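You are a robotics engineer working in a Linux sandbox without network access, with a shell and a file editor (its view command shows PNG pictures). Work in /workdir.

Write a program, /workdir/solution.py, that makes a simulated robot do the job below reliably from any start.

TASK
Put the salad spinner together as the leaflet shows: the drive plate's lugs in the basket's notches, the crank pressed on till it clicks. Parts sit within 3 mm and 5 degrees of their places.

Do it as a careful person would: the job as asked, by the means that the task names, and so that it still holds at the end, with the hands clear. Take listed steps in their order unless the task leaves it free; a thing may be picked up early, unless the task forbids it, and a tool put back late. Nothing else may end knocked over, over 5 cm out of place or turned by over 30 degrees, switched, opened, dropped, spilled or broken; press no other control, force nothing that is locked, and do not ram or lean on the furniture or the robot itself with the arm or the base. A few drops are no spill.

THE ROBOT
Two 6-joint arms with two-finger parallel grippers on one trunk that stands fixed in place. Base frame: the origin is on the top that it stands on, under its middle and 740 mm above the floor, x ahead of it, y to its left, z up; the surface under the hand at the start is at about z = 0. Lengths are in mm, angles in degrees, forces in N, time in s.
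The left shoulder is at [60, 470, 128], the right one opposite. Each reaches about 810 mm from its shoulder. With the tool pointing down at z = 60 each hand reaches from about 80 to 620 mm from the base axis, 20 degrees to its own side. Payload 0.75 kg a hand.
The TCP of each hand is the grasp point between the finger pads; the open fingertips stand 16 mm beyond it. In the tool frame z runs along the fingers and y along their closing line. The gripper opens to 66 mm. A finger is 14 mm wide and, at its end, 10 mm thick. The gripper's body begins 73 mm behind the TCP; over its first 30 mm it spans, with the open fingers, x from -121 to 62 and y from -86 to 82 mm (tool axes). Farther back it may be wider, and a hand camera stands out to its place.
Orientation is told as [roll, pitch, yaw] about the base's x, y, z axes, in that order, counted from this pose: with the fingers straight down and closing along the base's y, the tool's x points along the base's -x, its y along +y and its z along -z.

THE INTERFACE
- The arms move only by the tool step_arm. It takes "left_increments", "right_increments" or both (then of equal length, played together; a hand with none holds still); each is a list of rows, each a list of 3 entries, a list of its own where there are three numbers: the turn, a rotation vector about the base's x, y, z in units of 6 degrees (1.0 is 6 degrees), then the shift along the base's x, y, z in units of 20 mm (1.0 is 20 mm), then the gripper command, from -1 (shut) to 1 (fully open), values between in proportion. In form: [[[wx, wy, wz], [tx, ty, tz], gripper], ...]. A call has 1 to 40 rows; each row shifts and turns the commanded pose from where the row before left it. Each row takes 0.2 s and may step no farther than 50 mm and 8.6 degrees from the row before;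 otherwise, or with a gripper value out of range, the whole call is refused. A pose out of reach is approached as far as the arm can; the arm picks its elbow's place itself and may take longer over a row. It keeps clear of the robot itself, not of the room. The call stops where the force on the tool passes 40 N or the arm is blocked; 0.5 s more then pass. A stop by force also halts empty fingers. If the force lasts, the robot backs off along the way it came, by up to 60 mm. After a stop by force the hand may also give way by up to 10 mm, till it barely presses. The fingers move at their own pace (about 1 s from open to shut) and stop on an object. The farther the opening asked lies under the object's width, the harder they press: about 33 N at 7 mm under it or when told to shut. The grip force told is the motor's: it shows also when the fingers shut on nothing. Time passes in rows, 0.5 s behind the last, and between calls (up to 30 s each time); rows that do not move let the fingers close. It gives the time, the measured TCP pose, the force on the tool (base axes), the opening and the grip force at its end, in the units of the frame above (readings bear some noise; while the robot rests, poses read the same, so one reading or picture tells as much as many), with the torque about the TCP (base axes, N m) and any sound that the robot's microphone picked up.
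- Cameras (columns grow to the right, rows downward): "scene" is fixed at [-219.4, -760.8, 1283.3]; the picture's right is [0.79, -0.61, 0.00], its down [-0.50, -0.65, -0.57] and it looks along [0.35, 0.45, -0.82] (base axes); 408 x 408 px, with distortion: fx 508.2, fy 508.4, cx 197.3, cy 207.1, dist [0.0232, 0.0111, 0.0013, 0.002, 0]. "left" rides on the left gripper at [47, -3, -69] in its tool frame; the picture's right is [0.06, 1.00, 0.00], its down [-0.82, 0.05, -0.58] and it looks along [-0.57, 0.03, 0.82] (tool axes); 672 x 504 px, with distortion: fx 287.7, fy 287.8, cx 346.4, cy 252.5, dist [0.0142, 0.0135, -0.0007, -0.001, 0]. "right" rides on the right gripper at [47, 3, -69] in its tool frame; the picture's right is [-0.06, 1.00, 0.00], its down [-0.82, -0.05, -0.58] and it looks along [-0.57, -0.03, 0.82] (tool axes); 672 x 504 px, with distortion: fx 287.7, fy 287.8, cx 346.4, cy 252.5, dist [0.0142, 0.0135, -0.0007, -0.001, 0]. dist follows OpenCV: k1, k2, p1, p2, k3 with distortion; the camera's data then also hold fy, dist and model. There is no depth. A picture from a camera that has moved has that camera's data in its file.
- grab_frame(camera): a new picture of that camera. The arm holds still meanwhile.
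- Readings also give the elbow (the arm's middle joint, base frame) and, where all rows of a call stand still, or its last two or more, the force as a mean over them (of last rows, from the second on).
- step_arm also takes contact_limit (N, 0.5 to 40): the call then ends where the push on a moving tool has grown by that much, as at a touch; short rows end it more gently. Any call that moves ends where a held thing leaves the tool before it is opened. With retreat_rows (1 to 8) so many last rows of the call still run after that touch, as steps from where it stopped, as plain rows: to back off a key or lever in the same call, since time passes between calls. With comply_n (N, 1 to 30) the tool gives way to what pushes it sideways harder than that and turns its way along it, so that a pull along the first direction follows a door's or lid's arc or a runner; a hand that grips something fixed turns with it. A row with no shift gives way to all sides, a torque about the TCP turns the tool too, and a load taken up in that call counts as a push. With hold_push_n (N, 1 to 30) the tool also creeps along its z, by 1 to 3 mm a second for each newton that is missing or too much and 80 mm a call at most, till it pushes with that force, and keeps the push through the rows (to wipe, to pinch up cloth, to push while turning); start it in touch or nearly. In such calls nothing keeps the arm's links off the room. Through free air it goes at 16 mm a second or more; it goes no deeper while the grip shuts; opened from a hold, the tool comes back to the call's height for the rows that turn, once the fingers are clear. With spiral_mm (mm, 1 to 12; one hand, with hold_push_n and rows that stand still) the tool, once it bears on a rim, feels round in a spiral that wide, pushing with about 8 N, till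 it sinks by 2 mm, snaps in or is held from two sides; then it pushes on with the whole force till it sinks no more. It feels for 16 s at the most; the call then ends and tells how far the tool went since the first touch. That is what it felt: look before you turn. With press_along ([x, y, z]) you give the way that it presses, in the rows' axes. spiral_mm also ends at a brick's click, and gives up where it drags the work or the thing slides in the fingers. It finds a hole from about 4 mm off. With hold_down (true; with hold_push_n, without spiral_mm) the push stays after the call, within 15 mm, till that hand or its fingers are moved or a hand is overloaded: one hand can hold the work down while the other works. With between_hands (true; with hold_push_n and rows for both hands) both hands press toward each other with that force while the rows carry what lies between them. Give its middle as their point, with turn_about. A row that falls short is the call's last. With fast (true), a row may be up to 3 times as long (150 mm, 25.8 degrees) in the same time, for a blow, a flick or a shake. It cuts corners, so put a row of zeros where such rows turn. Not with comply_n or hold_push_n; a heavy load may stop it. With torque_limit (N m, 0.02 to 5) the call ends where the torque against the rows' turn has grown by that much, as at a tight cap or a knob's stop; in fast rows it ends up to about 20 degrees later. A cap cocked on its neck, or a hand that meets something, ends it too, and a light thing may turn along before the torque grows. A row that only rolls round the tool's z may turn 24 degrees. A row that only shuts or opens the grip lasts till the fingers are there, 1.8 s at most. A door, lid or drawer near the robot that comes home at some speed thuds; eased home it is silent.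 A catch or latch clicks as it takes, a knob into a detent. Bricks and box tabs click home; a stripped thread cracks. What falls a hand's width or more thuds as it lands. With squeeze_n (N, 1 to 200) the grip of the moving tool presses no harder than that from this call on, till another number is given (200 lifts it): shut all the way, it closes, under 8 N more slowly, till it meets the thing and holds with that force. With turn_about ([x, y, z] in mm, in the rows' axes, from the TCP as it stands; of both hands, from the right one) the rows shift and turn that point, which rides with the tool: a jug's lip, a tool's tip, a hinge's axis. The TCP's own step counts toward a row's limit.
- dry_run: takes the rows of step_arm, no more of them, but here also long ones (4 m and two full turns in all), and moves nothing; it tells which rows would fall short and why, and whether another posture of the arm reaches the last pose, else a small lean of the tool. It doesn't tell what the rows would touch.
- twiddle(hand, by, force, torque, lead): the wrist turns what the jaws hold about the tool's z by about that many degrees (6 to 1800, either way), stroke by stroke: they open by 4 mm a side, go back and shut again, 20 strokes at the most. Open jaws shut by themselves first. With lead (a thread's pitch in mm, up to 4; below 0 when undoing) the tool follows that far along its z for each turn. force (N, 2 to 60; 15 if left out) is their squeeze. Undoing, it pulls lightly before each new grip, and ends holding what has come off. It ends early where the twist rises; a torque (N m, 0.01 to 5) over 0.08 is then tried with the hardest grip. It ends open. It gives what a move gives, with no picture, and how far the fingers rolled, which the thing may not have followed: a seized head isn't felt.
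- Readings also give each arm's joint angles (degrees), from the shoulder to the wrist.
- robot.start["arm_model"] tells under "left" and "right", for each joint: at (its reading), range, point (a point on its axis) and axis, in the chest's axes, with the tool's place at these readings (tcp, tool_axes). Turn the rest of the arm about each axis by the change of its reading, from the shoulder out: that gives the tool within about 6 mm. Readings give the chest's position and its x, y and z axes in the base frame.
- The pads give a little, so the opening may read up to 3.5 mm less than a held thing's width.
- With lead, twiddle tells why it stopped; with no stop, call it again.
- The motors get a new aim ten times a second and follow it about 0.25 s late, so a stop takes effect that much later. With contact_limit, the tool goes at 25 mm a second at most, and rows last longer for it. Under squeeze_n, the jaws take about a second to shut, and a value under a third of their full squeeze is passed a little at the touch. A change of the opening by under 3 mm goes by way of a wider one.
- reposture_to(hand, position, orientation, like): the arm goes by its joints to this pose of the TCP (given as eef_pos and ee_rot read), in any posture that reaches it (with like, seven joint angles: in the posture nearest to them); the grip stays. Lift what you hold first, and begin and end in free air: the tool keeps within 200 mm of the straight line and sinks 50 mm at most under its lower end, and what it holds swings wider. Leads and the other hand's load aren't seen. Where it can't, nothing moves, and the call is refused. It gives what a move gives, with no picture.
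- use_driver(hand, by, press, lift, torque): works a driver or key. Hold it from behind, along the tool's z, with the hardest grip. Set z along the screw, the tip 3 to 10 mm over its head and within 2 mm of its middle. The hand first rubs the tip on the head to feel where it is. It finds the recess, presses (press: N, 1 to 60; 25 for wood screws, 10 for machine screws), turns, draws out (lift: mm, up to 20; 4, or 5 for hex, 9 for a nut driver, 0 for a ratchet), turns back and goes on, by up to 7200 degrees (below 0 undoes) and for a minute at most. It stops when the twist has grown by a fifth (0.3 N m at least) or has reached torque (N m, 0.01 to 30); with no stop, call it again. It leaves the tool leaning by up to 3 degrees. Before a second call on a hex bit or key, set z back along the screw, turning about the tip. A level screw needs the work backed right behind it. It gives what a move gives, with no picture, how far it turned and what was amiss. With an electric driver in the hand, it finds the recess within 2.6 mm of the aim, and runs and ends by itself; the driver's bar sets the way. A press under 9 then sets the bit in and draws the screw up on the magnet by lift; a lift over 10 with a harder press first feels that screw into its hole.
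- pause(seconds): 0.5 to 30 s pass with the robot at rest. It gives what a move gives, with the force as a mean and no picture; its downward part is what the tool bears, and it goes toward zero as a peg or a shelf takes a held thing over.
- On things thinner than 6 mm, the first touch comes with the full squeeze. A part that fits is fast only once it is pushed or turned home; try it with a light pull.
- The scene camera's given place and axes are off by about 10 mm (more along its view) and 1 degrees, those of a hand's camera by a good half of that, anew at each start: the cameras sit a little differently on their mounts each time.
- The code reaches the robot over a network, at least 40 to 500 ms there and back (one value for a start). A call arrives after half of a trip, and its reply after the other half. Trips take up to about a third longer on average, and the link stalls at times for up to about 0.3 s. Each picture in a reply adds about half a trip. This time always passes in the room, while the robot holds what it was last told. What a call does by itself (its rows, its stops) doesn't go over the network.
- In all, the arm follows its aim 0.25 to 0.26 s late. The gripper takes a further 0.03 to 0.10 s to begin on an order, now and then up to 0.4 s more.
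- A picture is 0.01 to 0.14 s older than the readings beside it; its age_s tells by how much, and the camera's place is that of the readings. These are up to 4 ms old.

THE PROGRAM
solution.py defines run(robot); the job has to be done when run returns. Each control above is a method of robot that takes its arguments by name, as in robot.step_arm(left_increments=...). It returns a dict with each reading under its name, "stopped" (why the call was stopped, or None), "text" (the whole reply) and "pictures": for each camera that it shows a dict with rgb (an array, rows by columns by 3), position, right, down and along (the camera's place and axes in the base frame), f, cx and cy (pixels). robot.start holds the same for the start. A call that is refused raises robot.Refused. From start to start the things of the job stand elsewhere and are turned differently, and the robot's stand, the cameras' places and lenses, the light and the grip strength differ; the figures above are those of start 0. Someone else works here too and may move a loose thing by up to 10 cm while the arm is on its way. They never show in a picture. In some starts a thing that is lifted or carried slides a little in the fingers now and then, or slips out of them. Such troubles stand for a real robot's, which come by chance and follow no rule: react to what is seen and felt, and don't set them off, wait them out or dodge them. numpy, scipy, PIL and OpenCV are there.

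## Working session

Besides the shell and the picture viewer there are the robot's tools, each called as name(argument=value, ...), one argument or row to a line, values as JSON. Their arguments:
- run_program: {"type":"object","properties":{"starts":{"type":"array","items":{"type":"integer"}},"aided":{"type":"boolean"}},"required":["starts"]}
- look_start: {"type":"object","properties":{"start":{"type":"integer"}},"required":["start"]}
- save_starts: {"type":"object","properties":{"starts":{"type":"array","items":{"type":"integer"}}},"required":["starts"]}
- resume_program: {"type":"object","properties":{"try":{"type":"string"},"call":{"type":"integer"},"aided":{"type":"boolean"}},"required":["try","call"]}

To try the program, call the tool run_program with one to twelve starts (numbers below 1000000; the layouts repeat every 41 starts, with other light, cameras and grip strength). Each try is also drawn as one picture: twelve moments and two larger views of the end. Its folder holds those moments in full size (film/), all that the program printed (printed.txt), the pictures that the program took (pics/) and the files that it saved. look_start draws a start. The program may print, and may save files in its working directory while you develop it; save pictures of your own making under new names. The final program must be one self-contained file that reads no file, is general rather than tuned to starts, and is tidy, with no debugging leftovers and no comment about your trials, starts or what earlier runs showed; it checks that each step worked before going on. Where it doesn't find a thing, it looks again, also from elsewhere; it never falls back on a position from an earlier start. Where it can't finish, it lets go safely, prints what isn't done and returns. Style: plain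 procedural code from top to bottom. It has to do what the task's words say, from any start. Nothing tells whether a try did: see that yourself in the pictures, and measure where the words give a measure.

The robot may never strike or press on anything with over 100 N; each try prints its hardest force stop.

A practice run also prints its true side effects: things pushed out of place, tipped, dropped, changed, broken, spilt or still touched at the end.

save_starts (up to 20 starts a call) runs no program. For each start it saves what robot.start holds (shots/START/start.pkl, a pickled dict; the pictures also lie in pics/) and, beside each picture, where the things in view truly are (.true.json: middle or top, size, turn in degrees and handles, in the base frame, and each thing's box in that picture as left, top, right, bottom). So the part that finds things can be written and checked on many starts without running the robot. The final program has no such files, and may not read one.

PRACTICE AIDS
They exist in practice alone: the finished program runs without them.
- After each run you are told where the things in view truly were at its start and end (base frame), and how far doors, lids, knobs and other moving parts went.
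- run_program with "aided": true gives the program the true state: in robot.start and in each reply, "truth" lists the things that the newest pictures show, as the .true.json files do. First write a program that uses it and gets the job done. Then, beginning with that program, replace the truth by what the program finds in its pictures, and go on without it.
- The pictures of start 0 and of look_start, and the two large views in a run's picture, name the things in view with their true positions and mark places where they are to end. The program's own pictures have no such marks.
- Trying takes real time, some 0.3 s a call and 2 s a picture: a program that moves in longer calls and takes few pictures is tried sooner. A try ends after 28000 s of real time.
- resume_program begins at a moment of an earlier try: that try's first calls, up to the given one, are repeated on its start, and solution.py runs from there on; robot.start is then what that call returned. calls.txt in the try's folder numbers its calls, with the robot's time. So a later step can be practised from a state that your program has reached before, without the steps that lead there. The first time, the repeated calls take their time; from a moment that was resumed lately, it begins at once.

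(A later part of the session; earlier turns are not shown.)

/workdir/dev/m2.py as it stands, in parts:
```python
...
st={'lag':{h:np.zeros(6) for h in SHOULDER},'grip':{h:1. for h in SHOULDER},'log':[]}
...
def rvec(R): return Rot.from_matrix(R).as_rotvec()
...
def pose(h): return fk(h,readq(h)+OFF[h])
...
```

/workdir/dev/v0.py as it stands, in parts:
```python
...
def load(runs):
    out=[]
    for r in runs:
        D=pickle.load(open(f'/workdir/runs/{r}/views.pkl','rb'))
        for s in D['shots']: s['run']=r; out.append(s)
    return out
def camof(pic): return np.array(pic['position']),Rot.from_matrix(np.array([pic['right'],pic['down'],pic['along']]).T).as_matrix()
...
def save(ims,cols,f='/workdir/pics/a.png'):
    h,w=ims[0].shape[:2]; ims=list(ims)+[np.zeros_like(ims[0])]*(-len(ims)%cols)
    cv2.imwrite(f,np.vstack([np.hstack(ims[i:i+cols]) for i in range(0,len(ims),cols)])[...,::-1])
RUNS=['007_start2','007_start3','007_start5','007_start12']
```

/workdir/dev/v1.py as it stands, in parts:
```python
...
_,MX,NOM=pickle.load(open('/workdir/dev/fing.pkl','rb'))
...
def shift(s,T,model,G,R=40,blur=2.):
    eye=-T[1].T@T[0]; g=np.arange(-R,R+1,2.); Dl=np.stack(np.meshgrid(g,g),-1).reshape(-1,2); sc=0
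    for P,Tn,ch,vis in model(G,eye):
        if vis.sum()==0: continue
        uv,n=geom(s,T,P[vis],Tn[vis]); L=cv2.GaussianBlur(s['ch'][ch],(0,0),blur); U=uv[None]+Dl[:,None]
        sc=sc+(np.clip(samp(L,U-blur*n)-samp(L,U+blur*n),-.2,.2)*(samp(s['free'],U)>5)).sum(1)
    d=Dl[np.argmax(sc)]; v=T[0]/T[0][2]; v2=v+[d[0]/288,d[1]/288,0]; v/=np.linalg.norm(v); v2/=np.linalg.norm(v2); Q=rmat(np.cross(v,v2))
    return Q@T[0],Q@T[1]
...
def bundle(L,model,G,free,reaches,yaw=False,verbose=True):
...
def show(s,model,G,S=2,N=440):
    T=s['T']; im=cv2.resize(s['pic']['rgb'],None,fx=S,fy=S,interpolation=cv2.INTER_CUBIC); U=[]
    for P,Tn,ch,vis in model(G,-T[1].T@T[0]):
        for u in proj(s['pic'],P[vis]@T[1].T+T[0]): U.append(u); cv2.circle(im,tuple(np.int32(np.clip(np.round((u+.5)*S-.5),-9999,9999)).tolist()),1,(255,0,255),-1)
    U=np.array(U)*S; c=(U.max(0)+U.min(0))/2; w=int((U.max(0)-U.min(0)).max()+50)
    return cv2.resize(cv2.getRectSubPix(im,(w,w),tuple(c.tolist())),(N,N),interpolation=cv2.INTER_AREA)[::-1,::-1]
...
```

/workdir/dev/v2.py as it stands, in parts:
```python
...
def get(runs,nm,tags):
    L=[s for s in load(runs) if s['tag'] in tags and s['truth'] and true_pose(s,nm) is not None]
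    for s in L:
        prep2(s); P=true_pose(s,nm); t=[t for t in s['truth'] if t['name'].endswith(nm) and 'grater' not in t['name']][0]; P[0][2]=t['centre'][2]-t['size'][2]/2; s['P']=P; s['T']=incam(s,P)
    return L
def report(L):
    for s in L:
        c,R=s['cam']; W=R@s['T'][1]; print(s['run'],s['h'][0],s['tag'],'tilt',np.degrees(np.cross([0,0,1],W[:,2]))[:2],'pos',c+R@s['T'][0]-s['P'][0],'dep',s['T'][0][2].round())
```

View /workdir/pics/a.png

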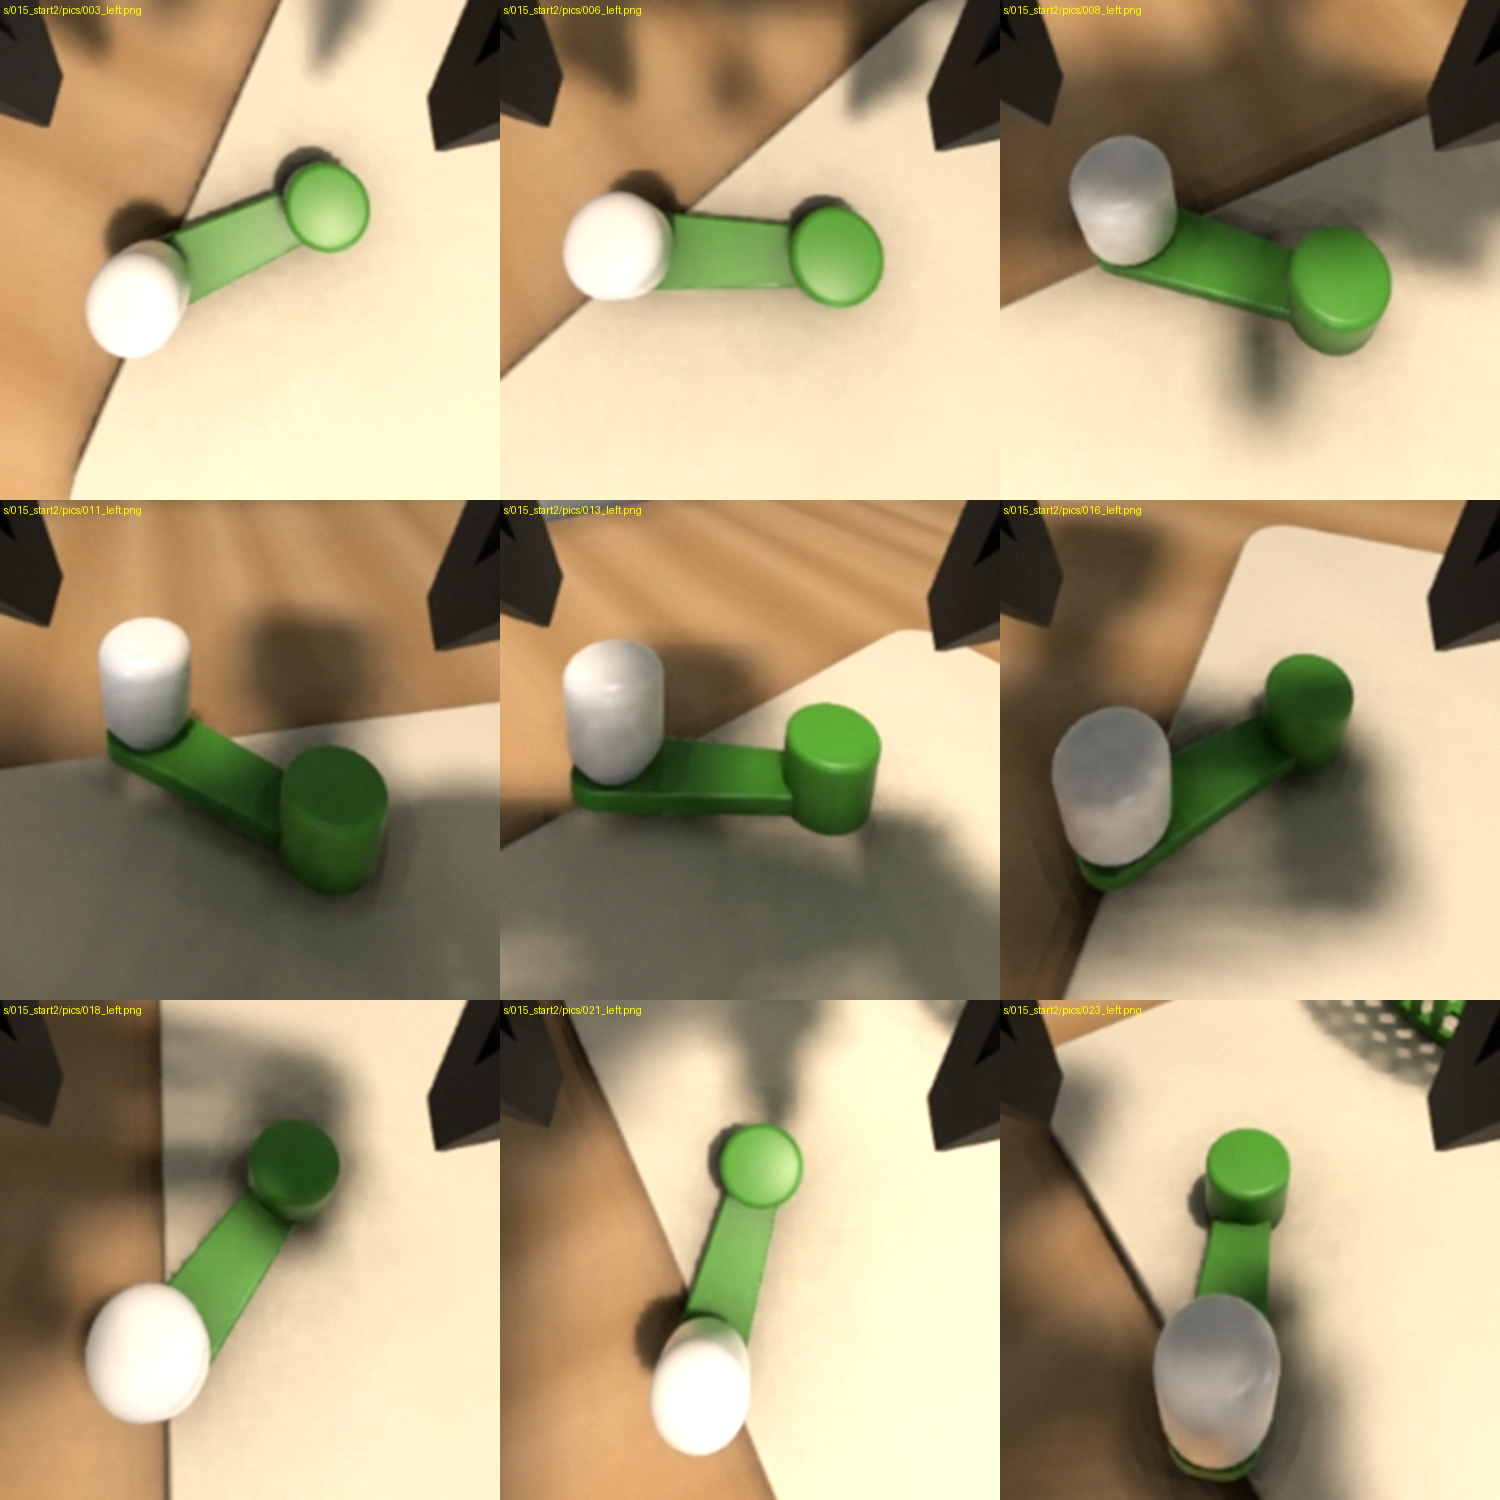

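```bash
cd /workdir; cat > dev/t.py <<'E'
from v2 import *
G=dict(rh=12,zh=21,bh=1,L=55.5,w=10.5,tp=-2.2,za=6,rk=11.5,zk=11,bk=2.,zt=38)
L=get(['015_start2'],'crank',['crank'])
for s in L: s['T']=shift(s,s['T'],crank,G,20)
L2=get(['014_start2'],'crank',['crank','crank0','press']); L2=[L2[i] for i in (1,2,3,4,6,8,17)]
for s in L2[3:]: s['T']=shift(s,s['T'],crank,G,8,1.)
L+=L2
G=bundle(L,crank,G,[],[8,5,4,3],yaw=True)
G=bundle(L,crank,G,['zh','bh','L','w','tp','za','rk','bk','zt'],[3,3,2,2,2],yaw=True)
report(L)
save([show(s,crank,G,3,375) for s in L[:9]+L2[4:]],4)
E
python3 dev/t.py
```

```text
{'rh': 12.0, 'zh': 21.0, 'bh': 1.0, 'L': 55.5, 'w': 10.5, 'tp': -2.2, 'za': 6.0, 'rk': 11.5, 'zk': 11.0, 'bk': 2.0, 'zt': 38.0}
[0 n422 mad0.20 in0.93] [1 n412 mad0.33 in0.77] [2 n325 mad0.29 in0.89]
inl [68 60 72 76 73 70 72 55 69 51 42 39 53 59 56 82]
{'rh': 12.0, 'zh': 21.12, 'bh': 1.38, 'L': 56.01, 'w': 10.5, 'tp': -2.19, 'za': 5.61, 'rk': 12.18, 'zk': 11.0, 'bk': 3.4, 'zt': 38.04}
[0 n416 mad0.14 in0.95] [1 n386 mad0.18 in0.95] [2 n321 mad0.21 in0.91]
inl [70 67 86 76 87 81 76 59 65 49 43 38 58 60 56 81]
015_start2 l crank tilt [-1.17 -0.29] pos [-3.13  0.84 -3.84] dep 183.0
015_start2 l crank tilt [-1.01 -1.36] pos [-2.02  1.05 -3.6 ] dep 170.0
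015_start2 l crank tilt [ 0.73 -0.33] pos [-2.07  2.54 -2.48] dep 153.0
015_start2 l crank tilt [ 0.69 -0.16] pos [-2.46  3.31 -1.94] dep 142.0
015_start2 l crank tilt [1.16 0.05] pos [-0.62  3.79 -1.93] dep 155.0
015_start2 l crank tilt [ 1.19 -0.15] pos [-0.29  2.52 -2.69] dep 169.0
015_start2 l crank tilt [ 0.3  -0.63] pos [-1.    1.74 -3.73] dep 172.0
015_start2 l crank tilt [0.49 0.49] pos [-2.79  2.12 -4.33] dep 188.0
015_start2 l crank tilt [ 0.99 -0.71] pos [-0.47  1.52 -2.12] dep 176.0
014_start2 l crank tilt [-0.2  -1.34] pos [ 0.33  1.18 -3.18] dep 136.0
014_start2 l crank tilt [ 0.35 -1.03] pos [-0.28  0.94 -1.57] dep 106.0
014_start2 l crank tilt [ 0.   -0.82] pos [ 0.05  0.87 -1.51] dep 105.0
014_start2 r crank tilt [ 0.83 -1.81] pos [ 4.98  7.68 -4.5 ] dep 232.0
014_start2 r crank tilt [-1.11  0.24] pos [-0.3  -0.43 -3.49] dep 227.0
014_start2 r crank tilt [-1.1 -0.9] pos [ 0.91  2.06 -3.7 ] dep 228.0
014_start2 r crank0 tilt [ 0.93 -0.52] pos [ 5.64  8.86 -6.79] dep 242.0
```

View /workdir/pics/a.png

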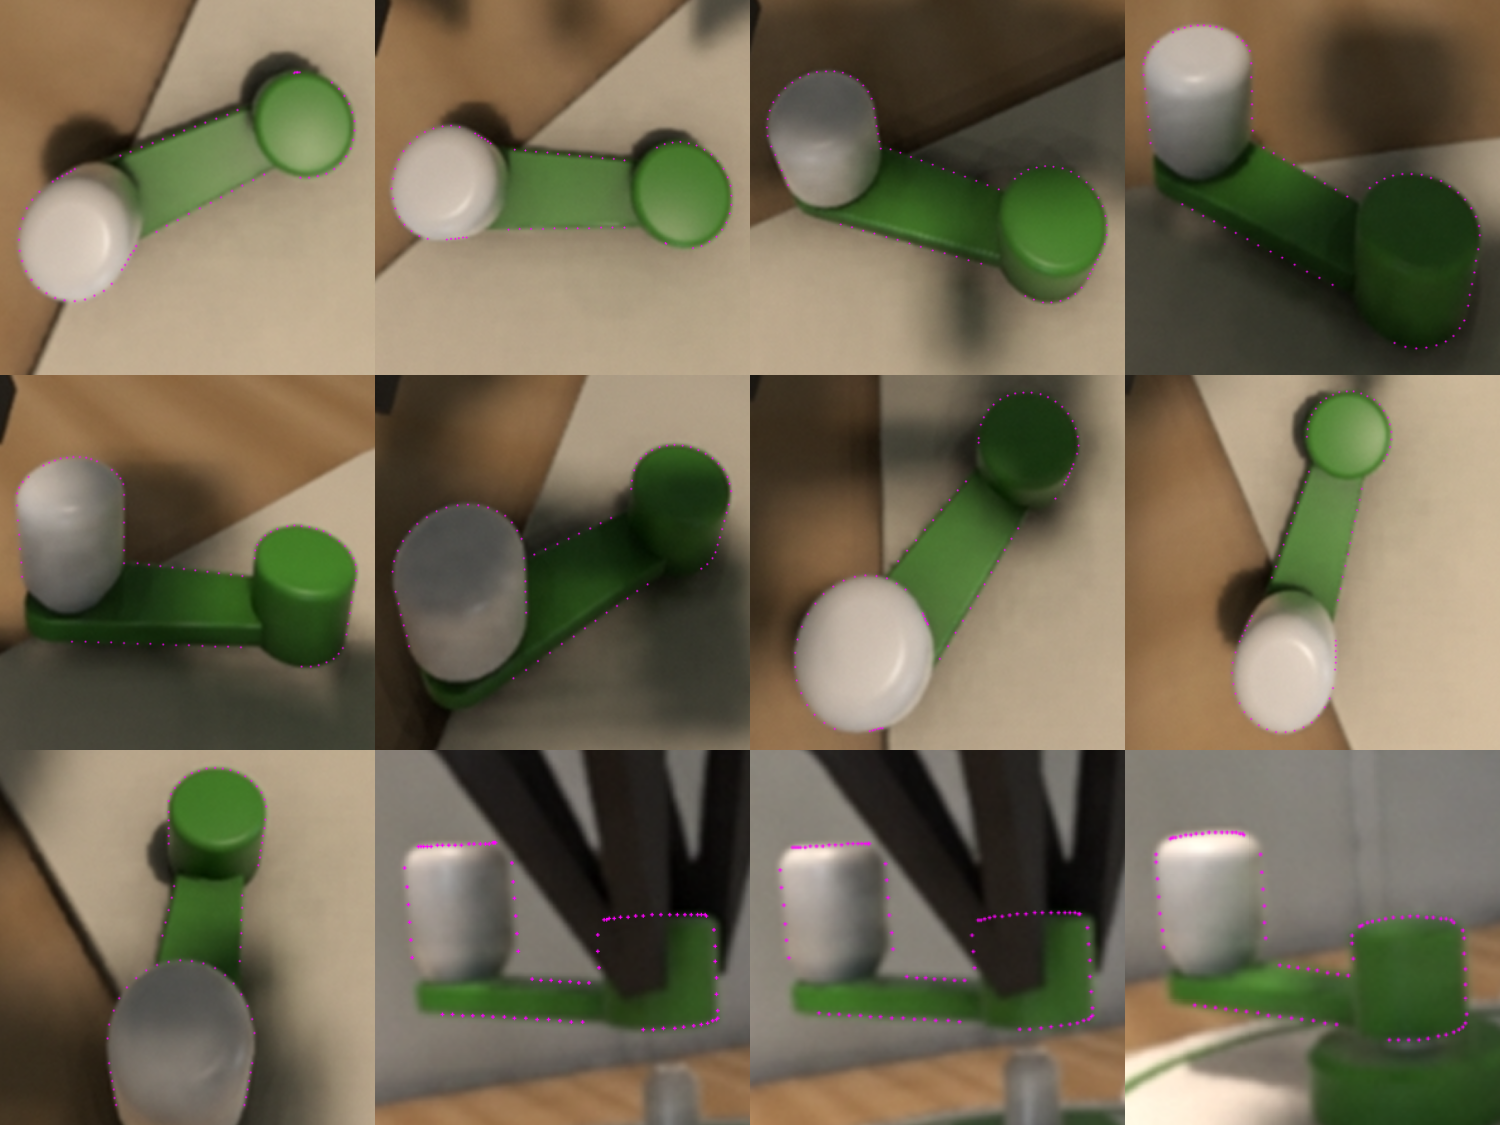

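```bash
cd /workdir; cat > dev/t.py <<'E'
from v2 import *
print('PLATE')
G=dict(zt=8,rb=76.06,zb=7.2,rm=60,w=4,rs=6)
L=get(['007_start2'],'plate',['plate'])
for s in L: s['T']=shift(s,s['T'],plate,G,20)
L2=get(['011_start2','013_start2'],'plate',['pre','lift','over','in','open','free','plate'])
for s in L2: s['T']=shift(s,s['T'],plate,G,10,1.)
G=bundle(L+L2,plate,G,[],[8,5,4,3],yaw=True)
G=bundle(L+L2,plate,G,['rb','zb','rm','w'],[3,3,2,2,2],yaw=True)
report(L[:4]+L2)
ims=[show(s,plate,G,2,375) for s in L2[:8]]
print('BASKET')
G=pickle.load(open('dev/o_basket.pkl','rb')) if 0 else dict(ph=10,zf=2.76,r1=24.03,r2=35.86,r3=40.03,r4=51.95,ra=72.64,za=74.31,rb=72.05,zb=56.97,rc=68.66,zc=53.05,rd=67.26,zd=33.84,re=63.81,ze=29.94,rr=71.65,rs=67.13,w=2.19,t=2.09,rt=75,r0=59)
L2=get(['010_start2'],'basket',['pre','grip','lift','over','in','down','open','free'])
for s in L2: s['T']=shift(s,s['T'],basket,G,8,1.)
G=bundle(L2,basket,G,[],[4,3,3],yaw=True)
G=bundle(L2,basket,G,['rt','r0'],[4,3,3,2,2],yaw=True)
report(L2)
save(ims+[show(L2[i],basket,G,2,375) for i in (0,2,3,4,6,8,11,12)],4)
E
python3 dev/t.py
```

```text
PLATETraceback (most recent call last):
  File "/workdir/dev/t.py", line 6, in <module>
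    L2=get(['011_start2','013_start2'],'plate',['pre','lift','over','in','open','free','plate'])
  File "/workdir/dev/v2.py", line 48, in get
    L=[s for s in load(runs) if s['tag'] in tags and s['truth'] and true_pose(s,nm) is not None]
                  ~~~~^^^^^^
  File "/workdir/dev/v0.py", line 9, in load
    D=pickle.load(open(f'/workdir/runs/{r}/views.pkl','rb'))
                  ~~~~^^^^^^^^^^^^^^^^^^^^^^^^^^^^^^^^^^^^^
FileNotFoundError: [Errno 2] No such file or directory: '/workdir/runs/013_start2/views.pkl'
```

View /workdir/pics/a.png

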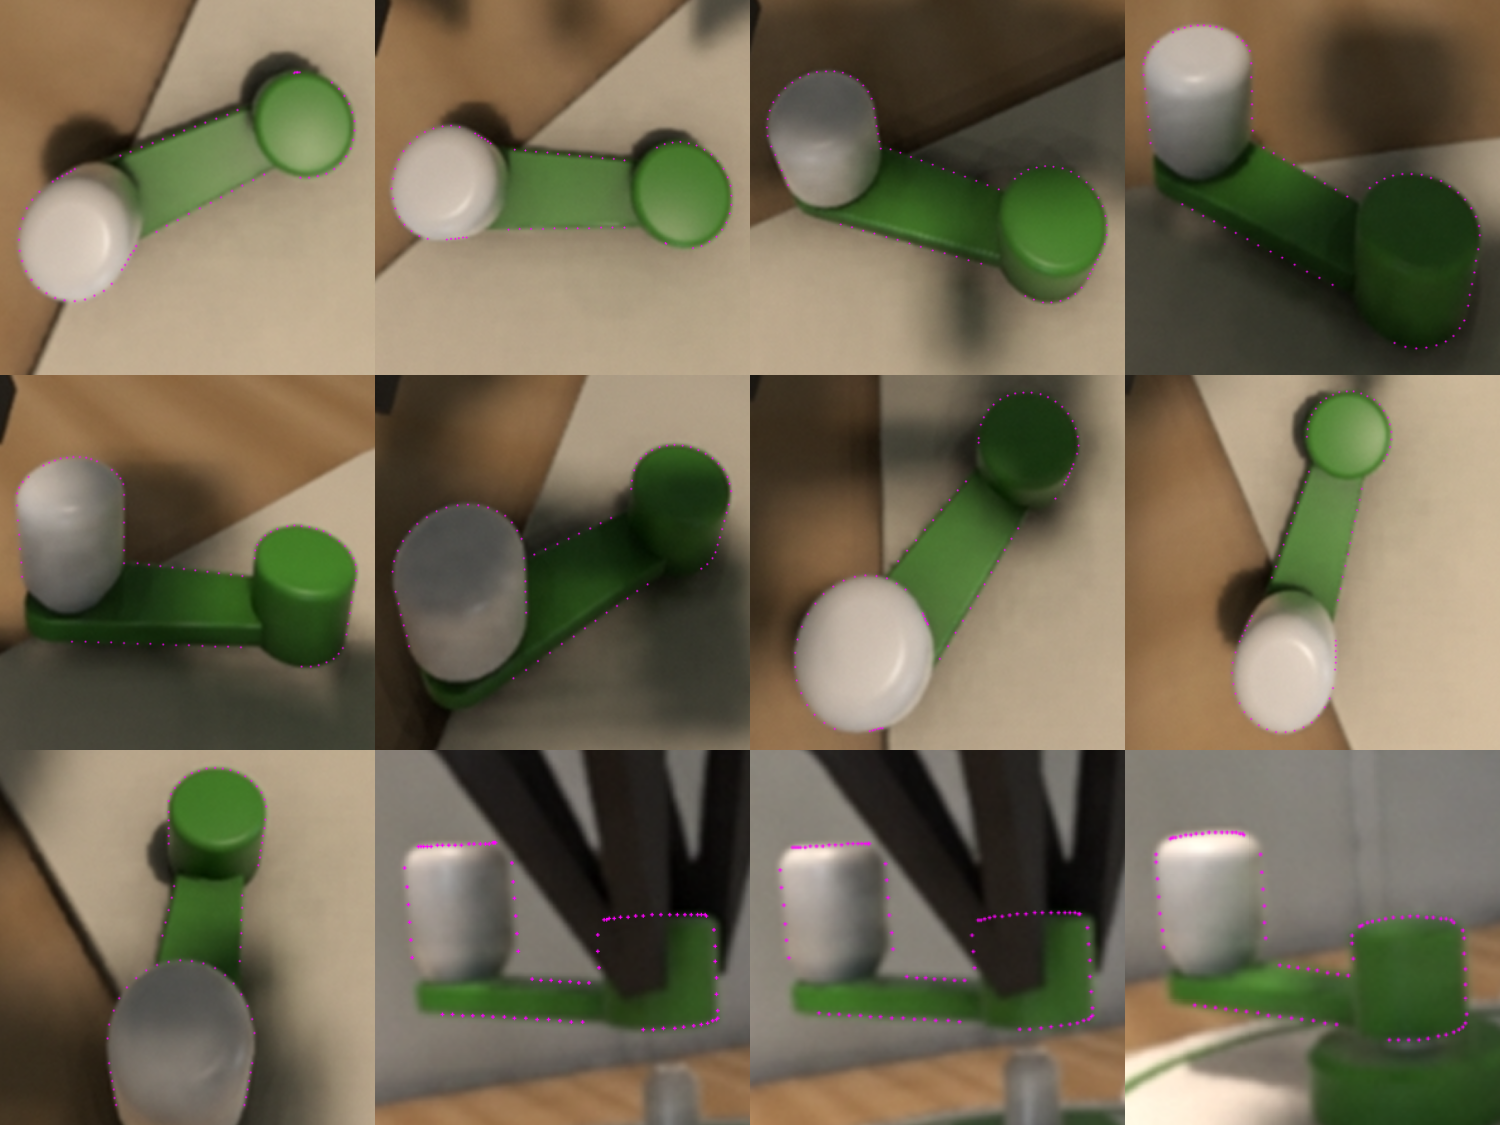

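```bash
cd /workdir; sed -i "s/'011_start2','013_start2'/'011_start2'/" dev/t.py; python3 dev/t.py
```

```text
PLATE
{'zt': 8.0, 'rb': 76.06, 'zb': 7.2, 'rm': 60.0, 'w': 4.0, 'rs': 6.0}
[0 n773 mad0.08 in0.96] [1 n211 mad0.20 in0.80] [2 n782 mad0.14 in0.99]
inl [126 140 133 134 132 133 136 134  79  68 112  47 100  56  80  76]
{'zt': 8.0, 'rb': 76.11, 'zb': 7.56, 'rm': 60.0, 'w': 3.96, 'rs': 6.0}
[0 n771 mad0.08 in0.97] [1 n210 mad0.10 in0.93] [2 n782 mad0.12 in0.98]
inl [124 140 134 135 133 135 136 134  80  61 114  42 114  56  94  76]
007_start2 r plate tilt [-0.5   0.13] pos [-1.71 -1.19 -1.17] dep 287.0
007_start2 r plate tilt [-0.4   0.19] pos [-0.82 -1.61 -1.59] dep 217.0
007_start2 r plate tilt [-0.62  0.06] pos [-0.63 -1.48 -0.91] dep 280.0
007_start2 r plate tilt [-0.51  0.02] pos [-0.72 -1.46 -1.46] dep 266.0
011_start2 r pre tilt [-0.64 -0.03] pos [ 0.11 -0.78 -2.03] dep 125.0
011_start2 r lift tilt [-0.74  0.41] pos [-0.34 -0.97 -2.4 ] dep 105.0
011_start2 l over tilt [ 1.29 -0.71] pos [-0.42 -1.29 -1.96] dep 261.0
011_start2 r over tilt [-1.18  0.45] pos [-0.59 -0.55 -3.21] dep 105.0
011_start2 l in tilt [ 1.56 -0.6 ] pos [ 0.43 -0.55 -1.69] dep 266.0
011_start2 r in tilt [-0.4   0.29] pos [-0.09  0.15 -3.71] dep 106.0
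011_start2 l open tilt [ 1.42 -1.23] pos [ 0.45 -0.41 -1.67] dep 270.0
011_start2 r free tilt [-0.86 -0.1 ] pos [-0.45 -0.55 -4.35] dep 135.0
BASKET
{'ph': 10.0, 'zf': 2.76, 'r1': 24.03, 'r2': 35.86, 'r3': 40.03, 'r4': 51.95, 'ra': 72.64, 'za': 74.31, 'rb': 72.05, 'zb': 56.97, 'rc': 68.66, 'zc': 53.05, 'rd': 67.26, 'zd': 33.84, 're': 63.81, 'ze': 29.94, 'rr': 71.65, 'rs': 67.13, 'w': 2.19, 't': 2.09, 'rt': 75.0, 'r0': 59.0}
[0 n403 mad0.42 in0.86] [1 n90 mad0.24 in0.87] [2 n87 mad0.25 in0.93] [3 n80 mad0.18 in0.96] [4 n58 mad0.23 in0.84] [5 n131 mad0.48 in0.82] [6 n107 mad0.27 in0.93] [7 n109 mad0.34 in0.92] [8 n110 mad0.24 in0.90] [9 n111 mad0.34 in0.90] [10 n130 mad0.15 in0.91] [11 n122 mad0.13 in0.97] [12 n110 mad0.13 in0.95] [13 n105 mad0.12 in0.99] [14 n79 mad0.29 in0.81] [15 n64 mad0.30 in0.86]
inl [144  66  74  73  94  80 174  74 183 183 185 183 191]
{'ph': 10.0, 'zf': 2.76, 'r1': 24.03, 'r2': 35.86, 'r3': 40.03, 'r4': 51.95, 'ra': 72.64, 'za': 74.31, 'rb': 72.05, 'zb': 56.97, 'rc': 68.66, 'zc': 53.05, 'rd': 67.26, 'zd': 33.84, 're': 63.81, 'ze': 29.94, 'rr': 71.65, 'rs': 67.13, 'w': 2.19, 't': 2.09, 'rt': 75.2, 'r0': 58.96}
[0 n400 mad0.39 in0.87] [1 n90 mad0.23 in0.88] [2 n87 mad0.22 in0.92] [3 n80 mad0.17 in0.97] [4 n58 mad0.18 in0.90] [5 n130 mad0.43 in0.85] [6 n106 mad0.20 in0.94] [7 n108 mad0.32 in0.94] [8 n108 mad0.21 in0.94] [9 n109 mad0.31 in0.94] [10 n128 mad0.12 in0.93] [11 n122 mad0.12 in0.97] [12 n109 mad0.11 in0.96] [13 n105 mad0.10 in0.99] [14 n69 mad0.24 in0.96] [15 n64 mad0.26 in0.86]
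inl [144  68  77  73  94  80 174  77 180 183 184 184 200]
010_start2 l pre tilt [ 0.57 -0.74] pos [ 0.37  4.2  -1.88] dep 163.0
010_start2 l grip tilt [-0.72 -0.44] pos [-0.91  3.35 -1.72] dep 152.0
010_start2 l lift tilt [0.29 0.09] pos [-1.32  3.73 -2.03] dep 152.0
010_start2 r lift tilt [-0.97  0.04] pos [ 2.06  4.47 -7.48] dep 481.0
010_start2 r over tilt [-0.79 -0.09] pos [ 1.82  0.62 -5.32] dep 288.0
010_start2 l over tilt [-0.18 -0.5 ] pos [ 1.38  2.29 -3.02] dep 153.0
010_start2 r in tilt [-0.79 -0.49] pos [ 1.61 -0.53 -5.04] dep 316.0
010_start2 l in tilt [ 0.21 -0.67] pos [ 2.    3.17 -4.05] dep 153.0
010_start2 r in tilt [-0.49 -0.58] pos [ 1.48 -1.81 -5.29] dep 323.0
010_start2 r down tilt [-1.04 -0.71] pos [ 1.56 -1.53 -4.1 ] dep 321.0
010_start2 r open tilt [-0.69 -0.31] pos [ 0.89 -2.12 -3.5 ] dep 323.0
010_start2 r free tilt [-0.98 -0.22] pos [ 0.85 -2.61 -3.75] dep 323.0
010_start2 l free tilt [ 1.13 -1.39] pos [ 2.98  1.32 -3.54] dep 330.0
```

View /workdir/pics/a.png

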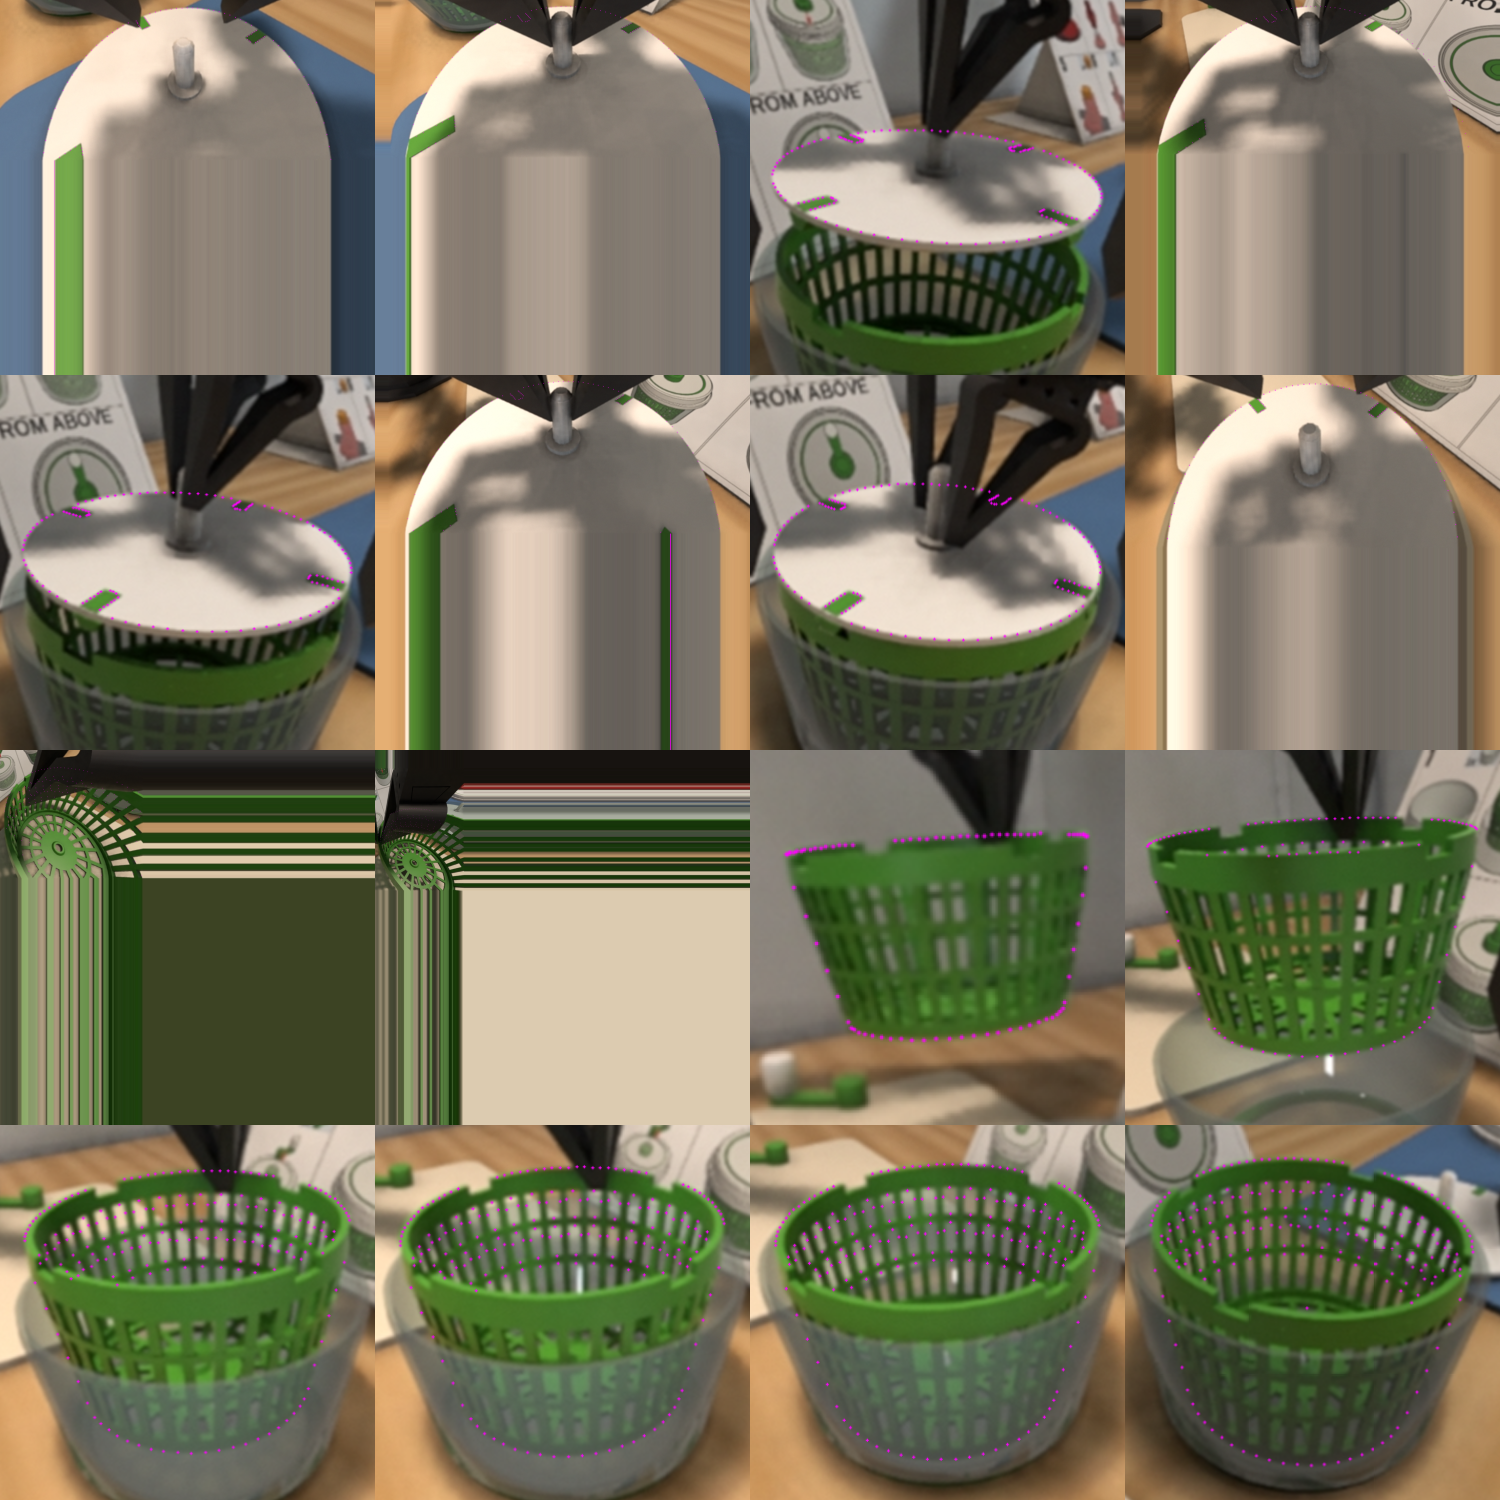

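```bash
cd /workdir; cat > dev/t.py <<'E'
from v2 import *
import json,glob
rows=[]
for n in range(40):
    T={}
    for g in glob.glob(f'shots/{n}/pics/*.true.json'):
        for t in json.load(open(g))['things']: T[t['name']]=t
    l=np.array(T['spinner lid']['centre'])
    for k,t in T.items():
        if not any(w in k for w in('spinner','drive plate','board')):
            d=np.array(t['centre'])-l; rows.append((np.hypot(*d[:2]).round(),n,k,d[:2],t['size'],t['yaw'],t['foot_top_z']))
for r in sorted(rows,key=lambda r:r[0])[:14]: print(r)
print({r[2] for r in rows})
E=[]
for s in load(['010_start2','011_start2','012_start2','014_start2','015_start2','007_start3']):
    st['r']=s['r']; p,R=pose(s['h']); c,Rc=camof(s['pic']); m=NOM[s['h']]
    E.append(np.r_[c-p-R@m[0],np.degrees(rvec(Rc@(R@m[1]).T))])
E=np.array(E); print(E.std(0),np.abs(E).max(0),np.percentile(np.abs(E),90,axis=0)); print({k:v for k,v in s['pic'].items() if k!='rgb'})
E
python3 dev/t.py
```

```text
(np.float64(167.0), 35, 'grater crank', array([ -28., -165.]), [24.0, 86.0, 60.0], 162.0, [0.0, 24.0])
(np.float64(173.0), 21, 'grater crank', array([  30., -170.]), [24.0, 86.0, 60.0], 162.0, [0.0, 24.0])
(np.float64(193.0), 27, 'grater crank', array([  31., -191.]), [24.0, 86.0, 60.0], 162.0, [0.0, 24.0])
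(np.float64(199.0), 35, 'grater housing', array([  86., -180.]), [72.0, 63.0, 152.0], -90.0, [0.0, 152.0])
(np.float64(217.0), 6, 'grater housing', array([ 116., -183.]), [72.0, 63.0, 152.0], -90.0, [0.0, 152.0])
(np.float64(234.0), 21, 'grater housing', array([ 144., -185.]), [72.0, 63.0, 152.0], -90.0, [0.0, 152.0])
(np.float64(252.0), 27, 'grater housing', array([ 145., -206.]), [72.0, 63.0, 152.0], -90.0, [0.0, 152.0])
(np.float64(257.0), 23, 'grater housing', array([ 116., -229.]), [72.0, 63.0, 152.0], -90.0, [0.0, 152.0])
(np.float64(438.0), 35, 'cheese grater leaflet', array([ 310., -310.]), [420.0, 193.0, 265.0], -90.0, [0.0, 265.0])
(np.float64(441.0), 6, 'cheddar cube', array([ 106., -428.]), [37.0, 37.0, 37.0], -82.0, [5.0, 42.0])
(np.float64(441.0), 6, 'small cheese slab', array([ 106., -428.]), [70.0, 70.0, 5.0], -90.0, [0.0, 5.0])
(np.float64(450.0), 21, 'cheddar cube', array([ 134., -430.]), [37.0, 37.0, 37.0], -82.0, [5.0, 42.0])
(np.float64(450.0), 21, 'small cheese slab', array([ 134., -430.]), [70.0, 70.0, 5.0], -90.0, [0.0, 5.0])
(np.float64(462.0), 6, 'cheese grater leaflet', array([ 340., -313.]), [420.0, 193.0, 265.0], -90.0, [0.0, 265.0])
{'small cheese slab', 'grater crank', 'cheese grater leaflet', 'cheddar cube', 'grater housing'}
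[0.49 0.58 0.27 0.08 0.06 0.06] [1.   1.74 1.64 0.22 0.38 0.32] [0.69 0.88 0.38 0.13 0.12 0.12]
{'position': array([133.3, 147.9, 224.8]), 'right': array([ 0.67,  0.74, -0.04]), 'down': array([ 0.29, -0.21,  0.93]), 'along': array([ 0.68, -0.64, -0.36]), 'f': 287.7, 'cx': 346.4, 'cy': 252.5, 'fy': 287.8, 'dist': array([ 0.01,  0.01, -0.  , -0.  ,  0.  ]), 'model': 'radial', 'age_s': 0.119}
```

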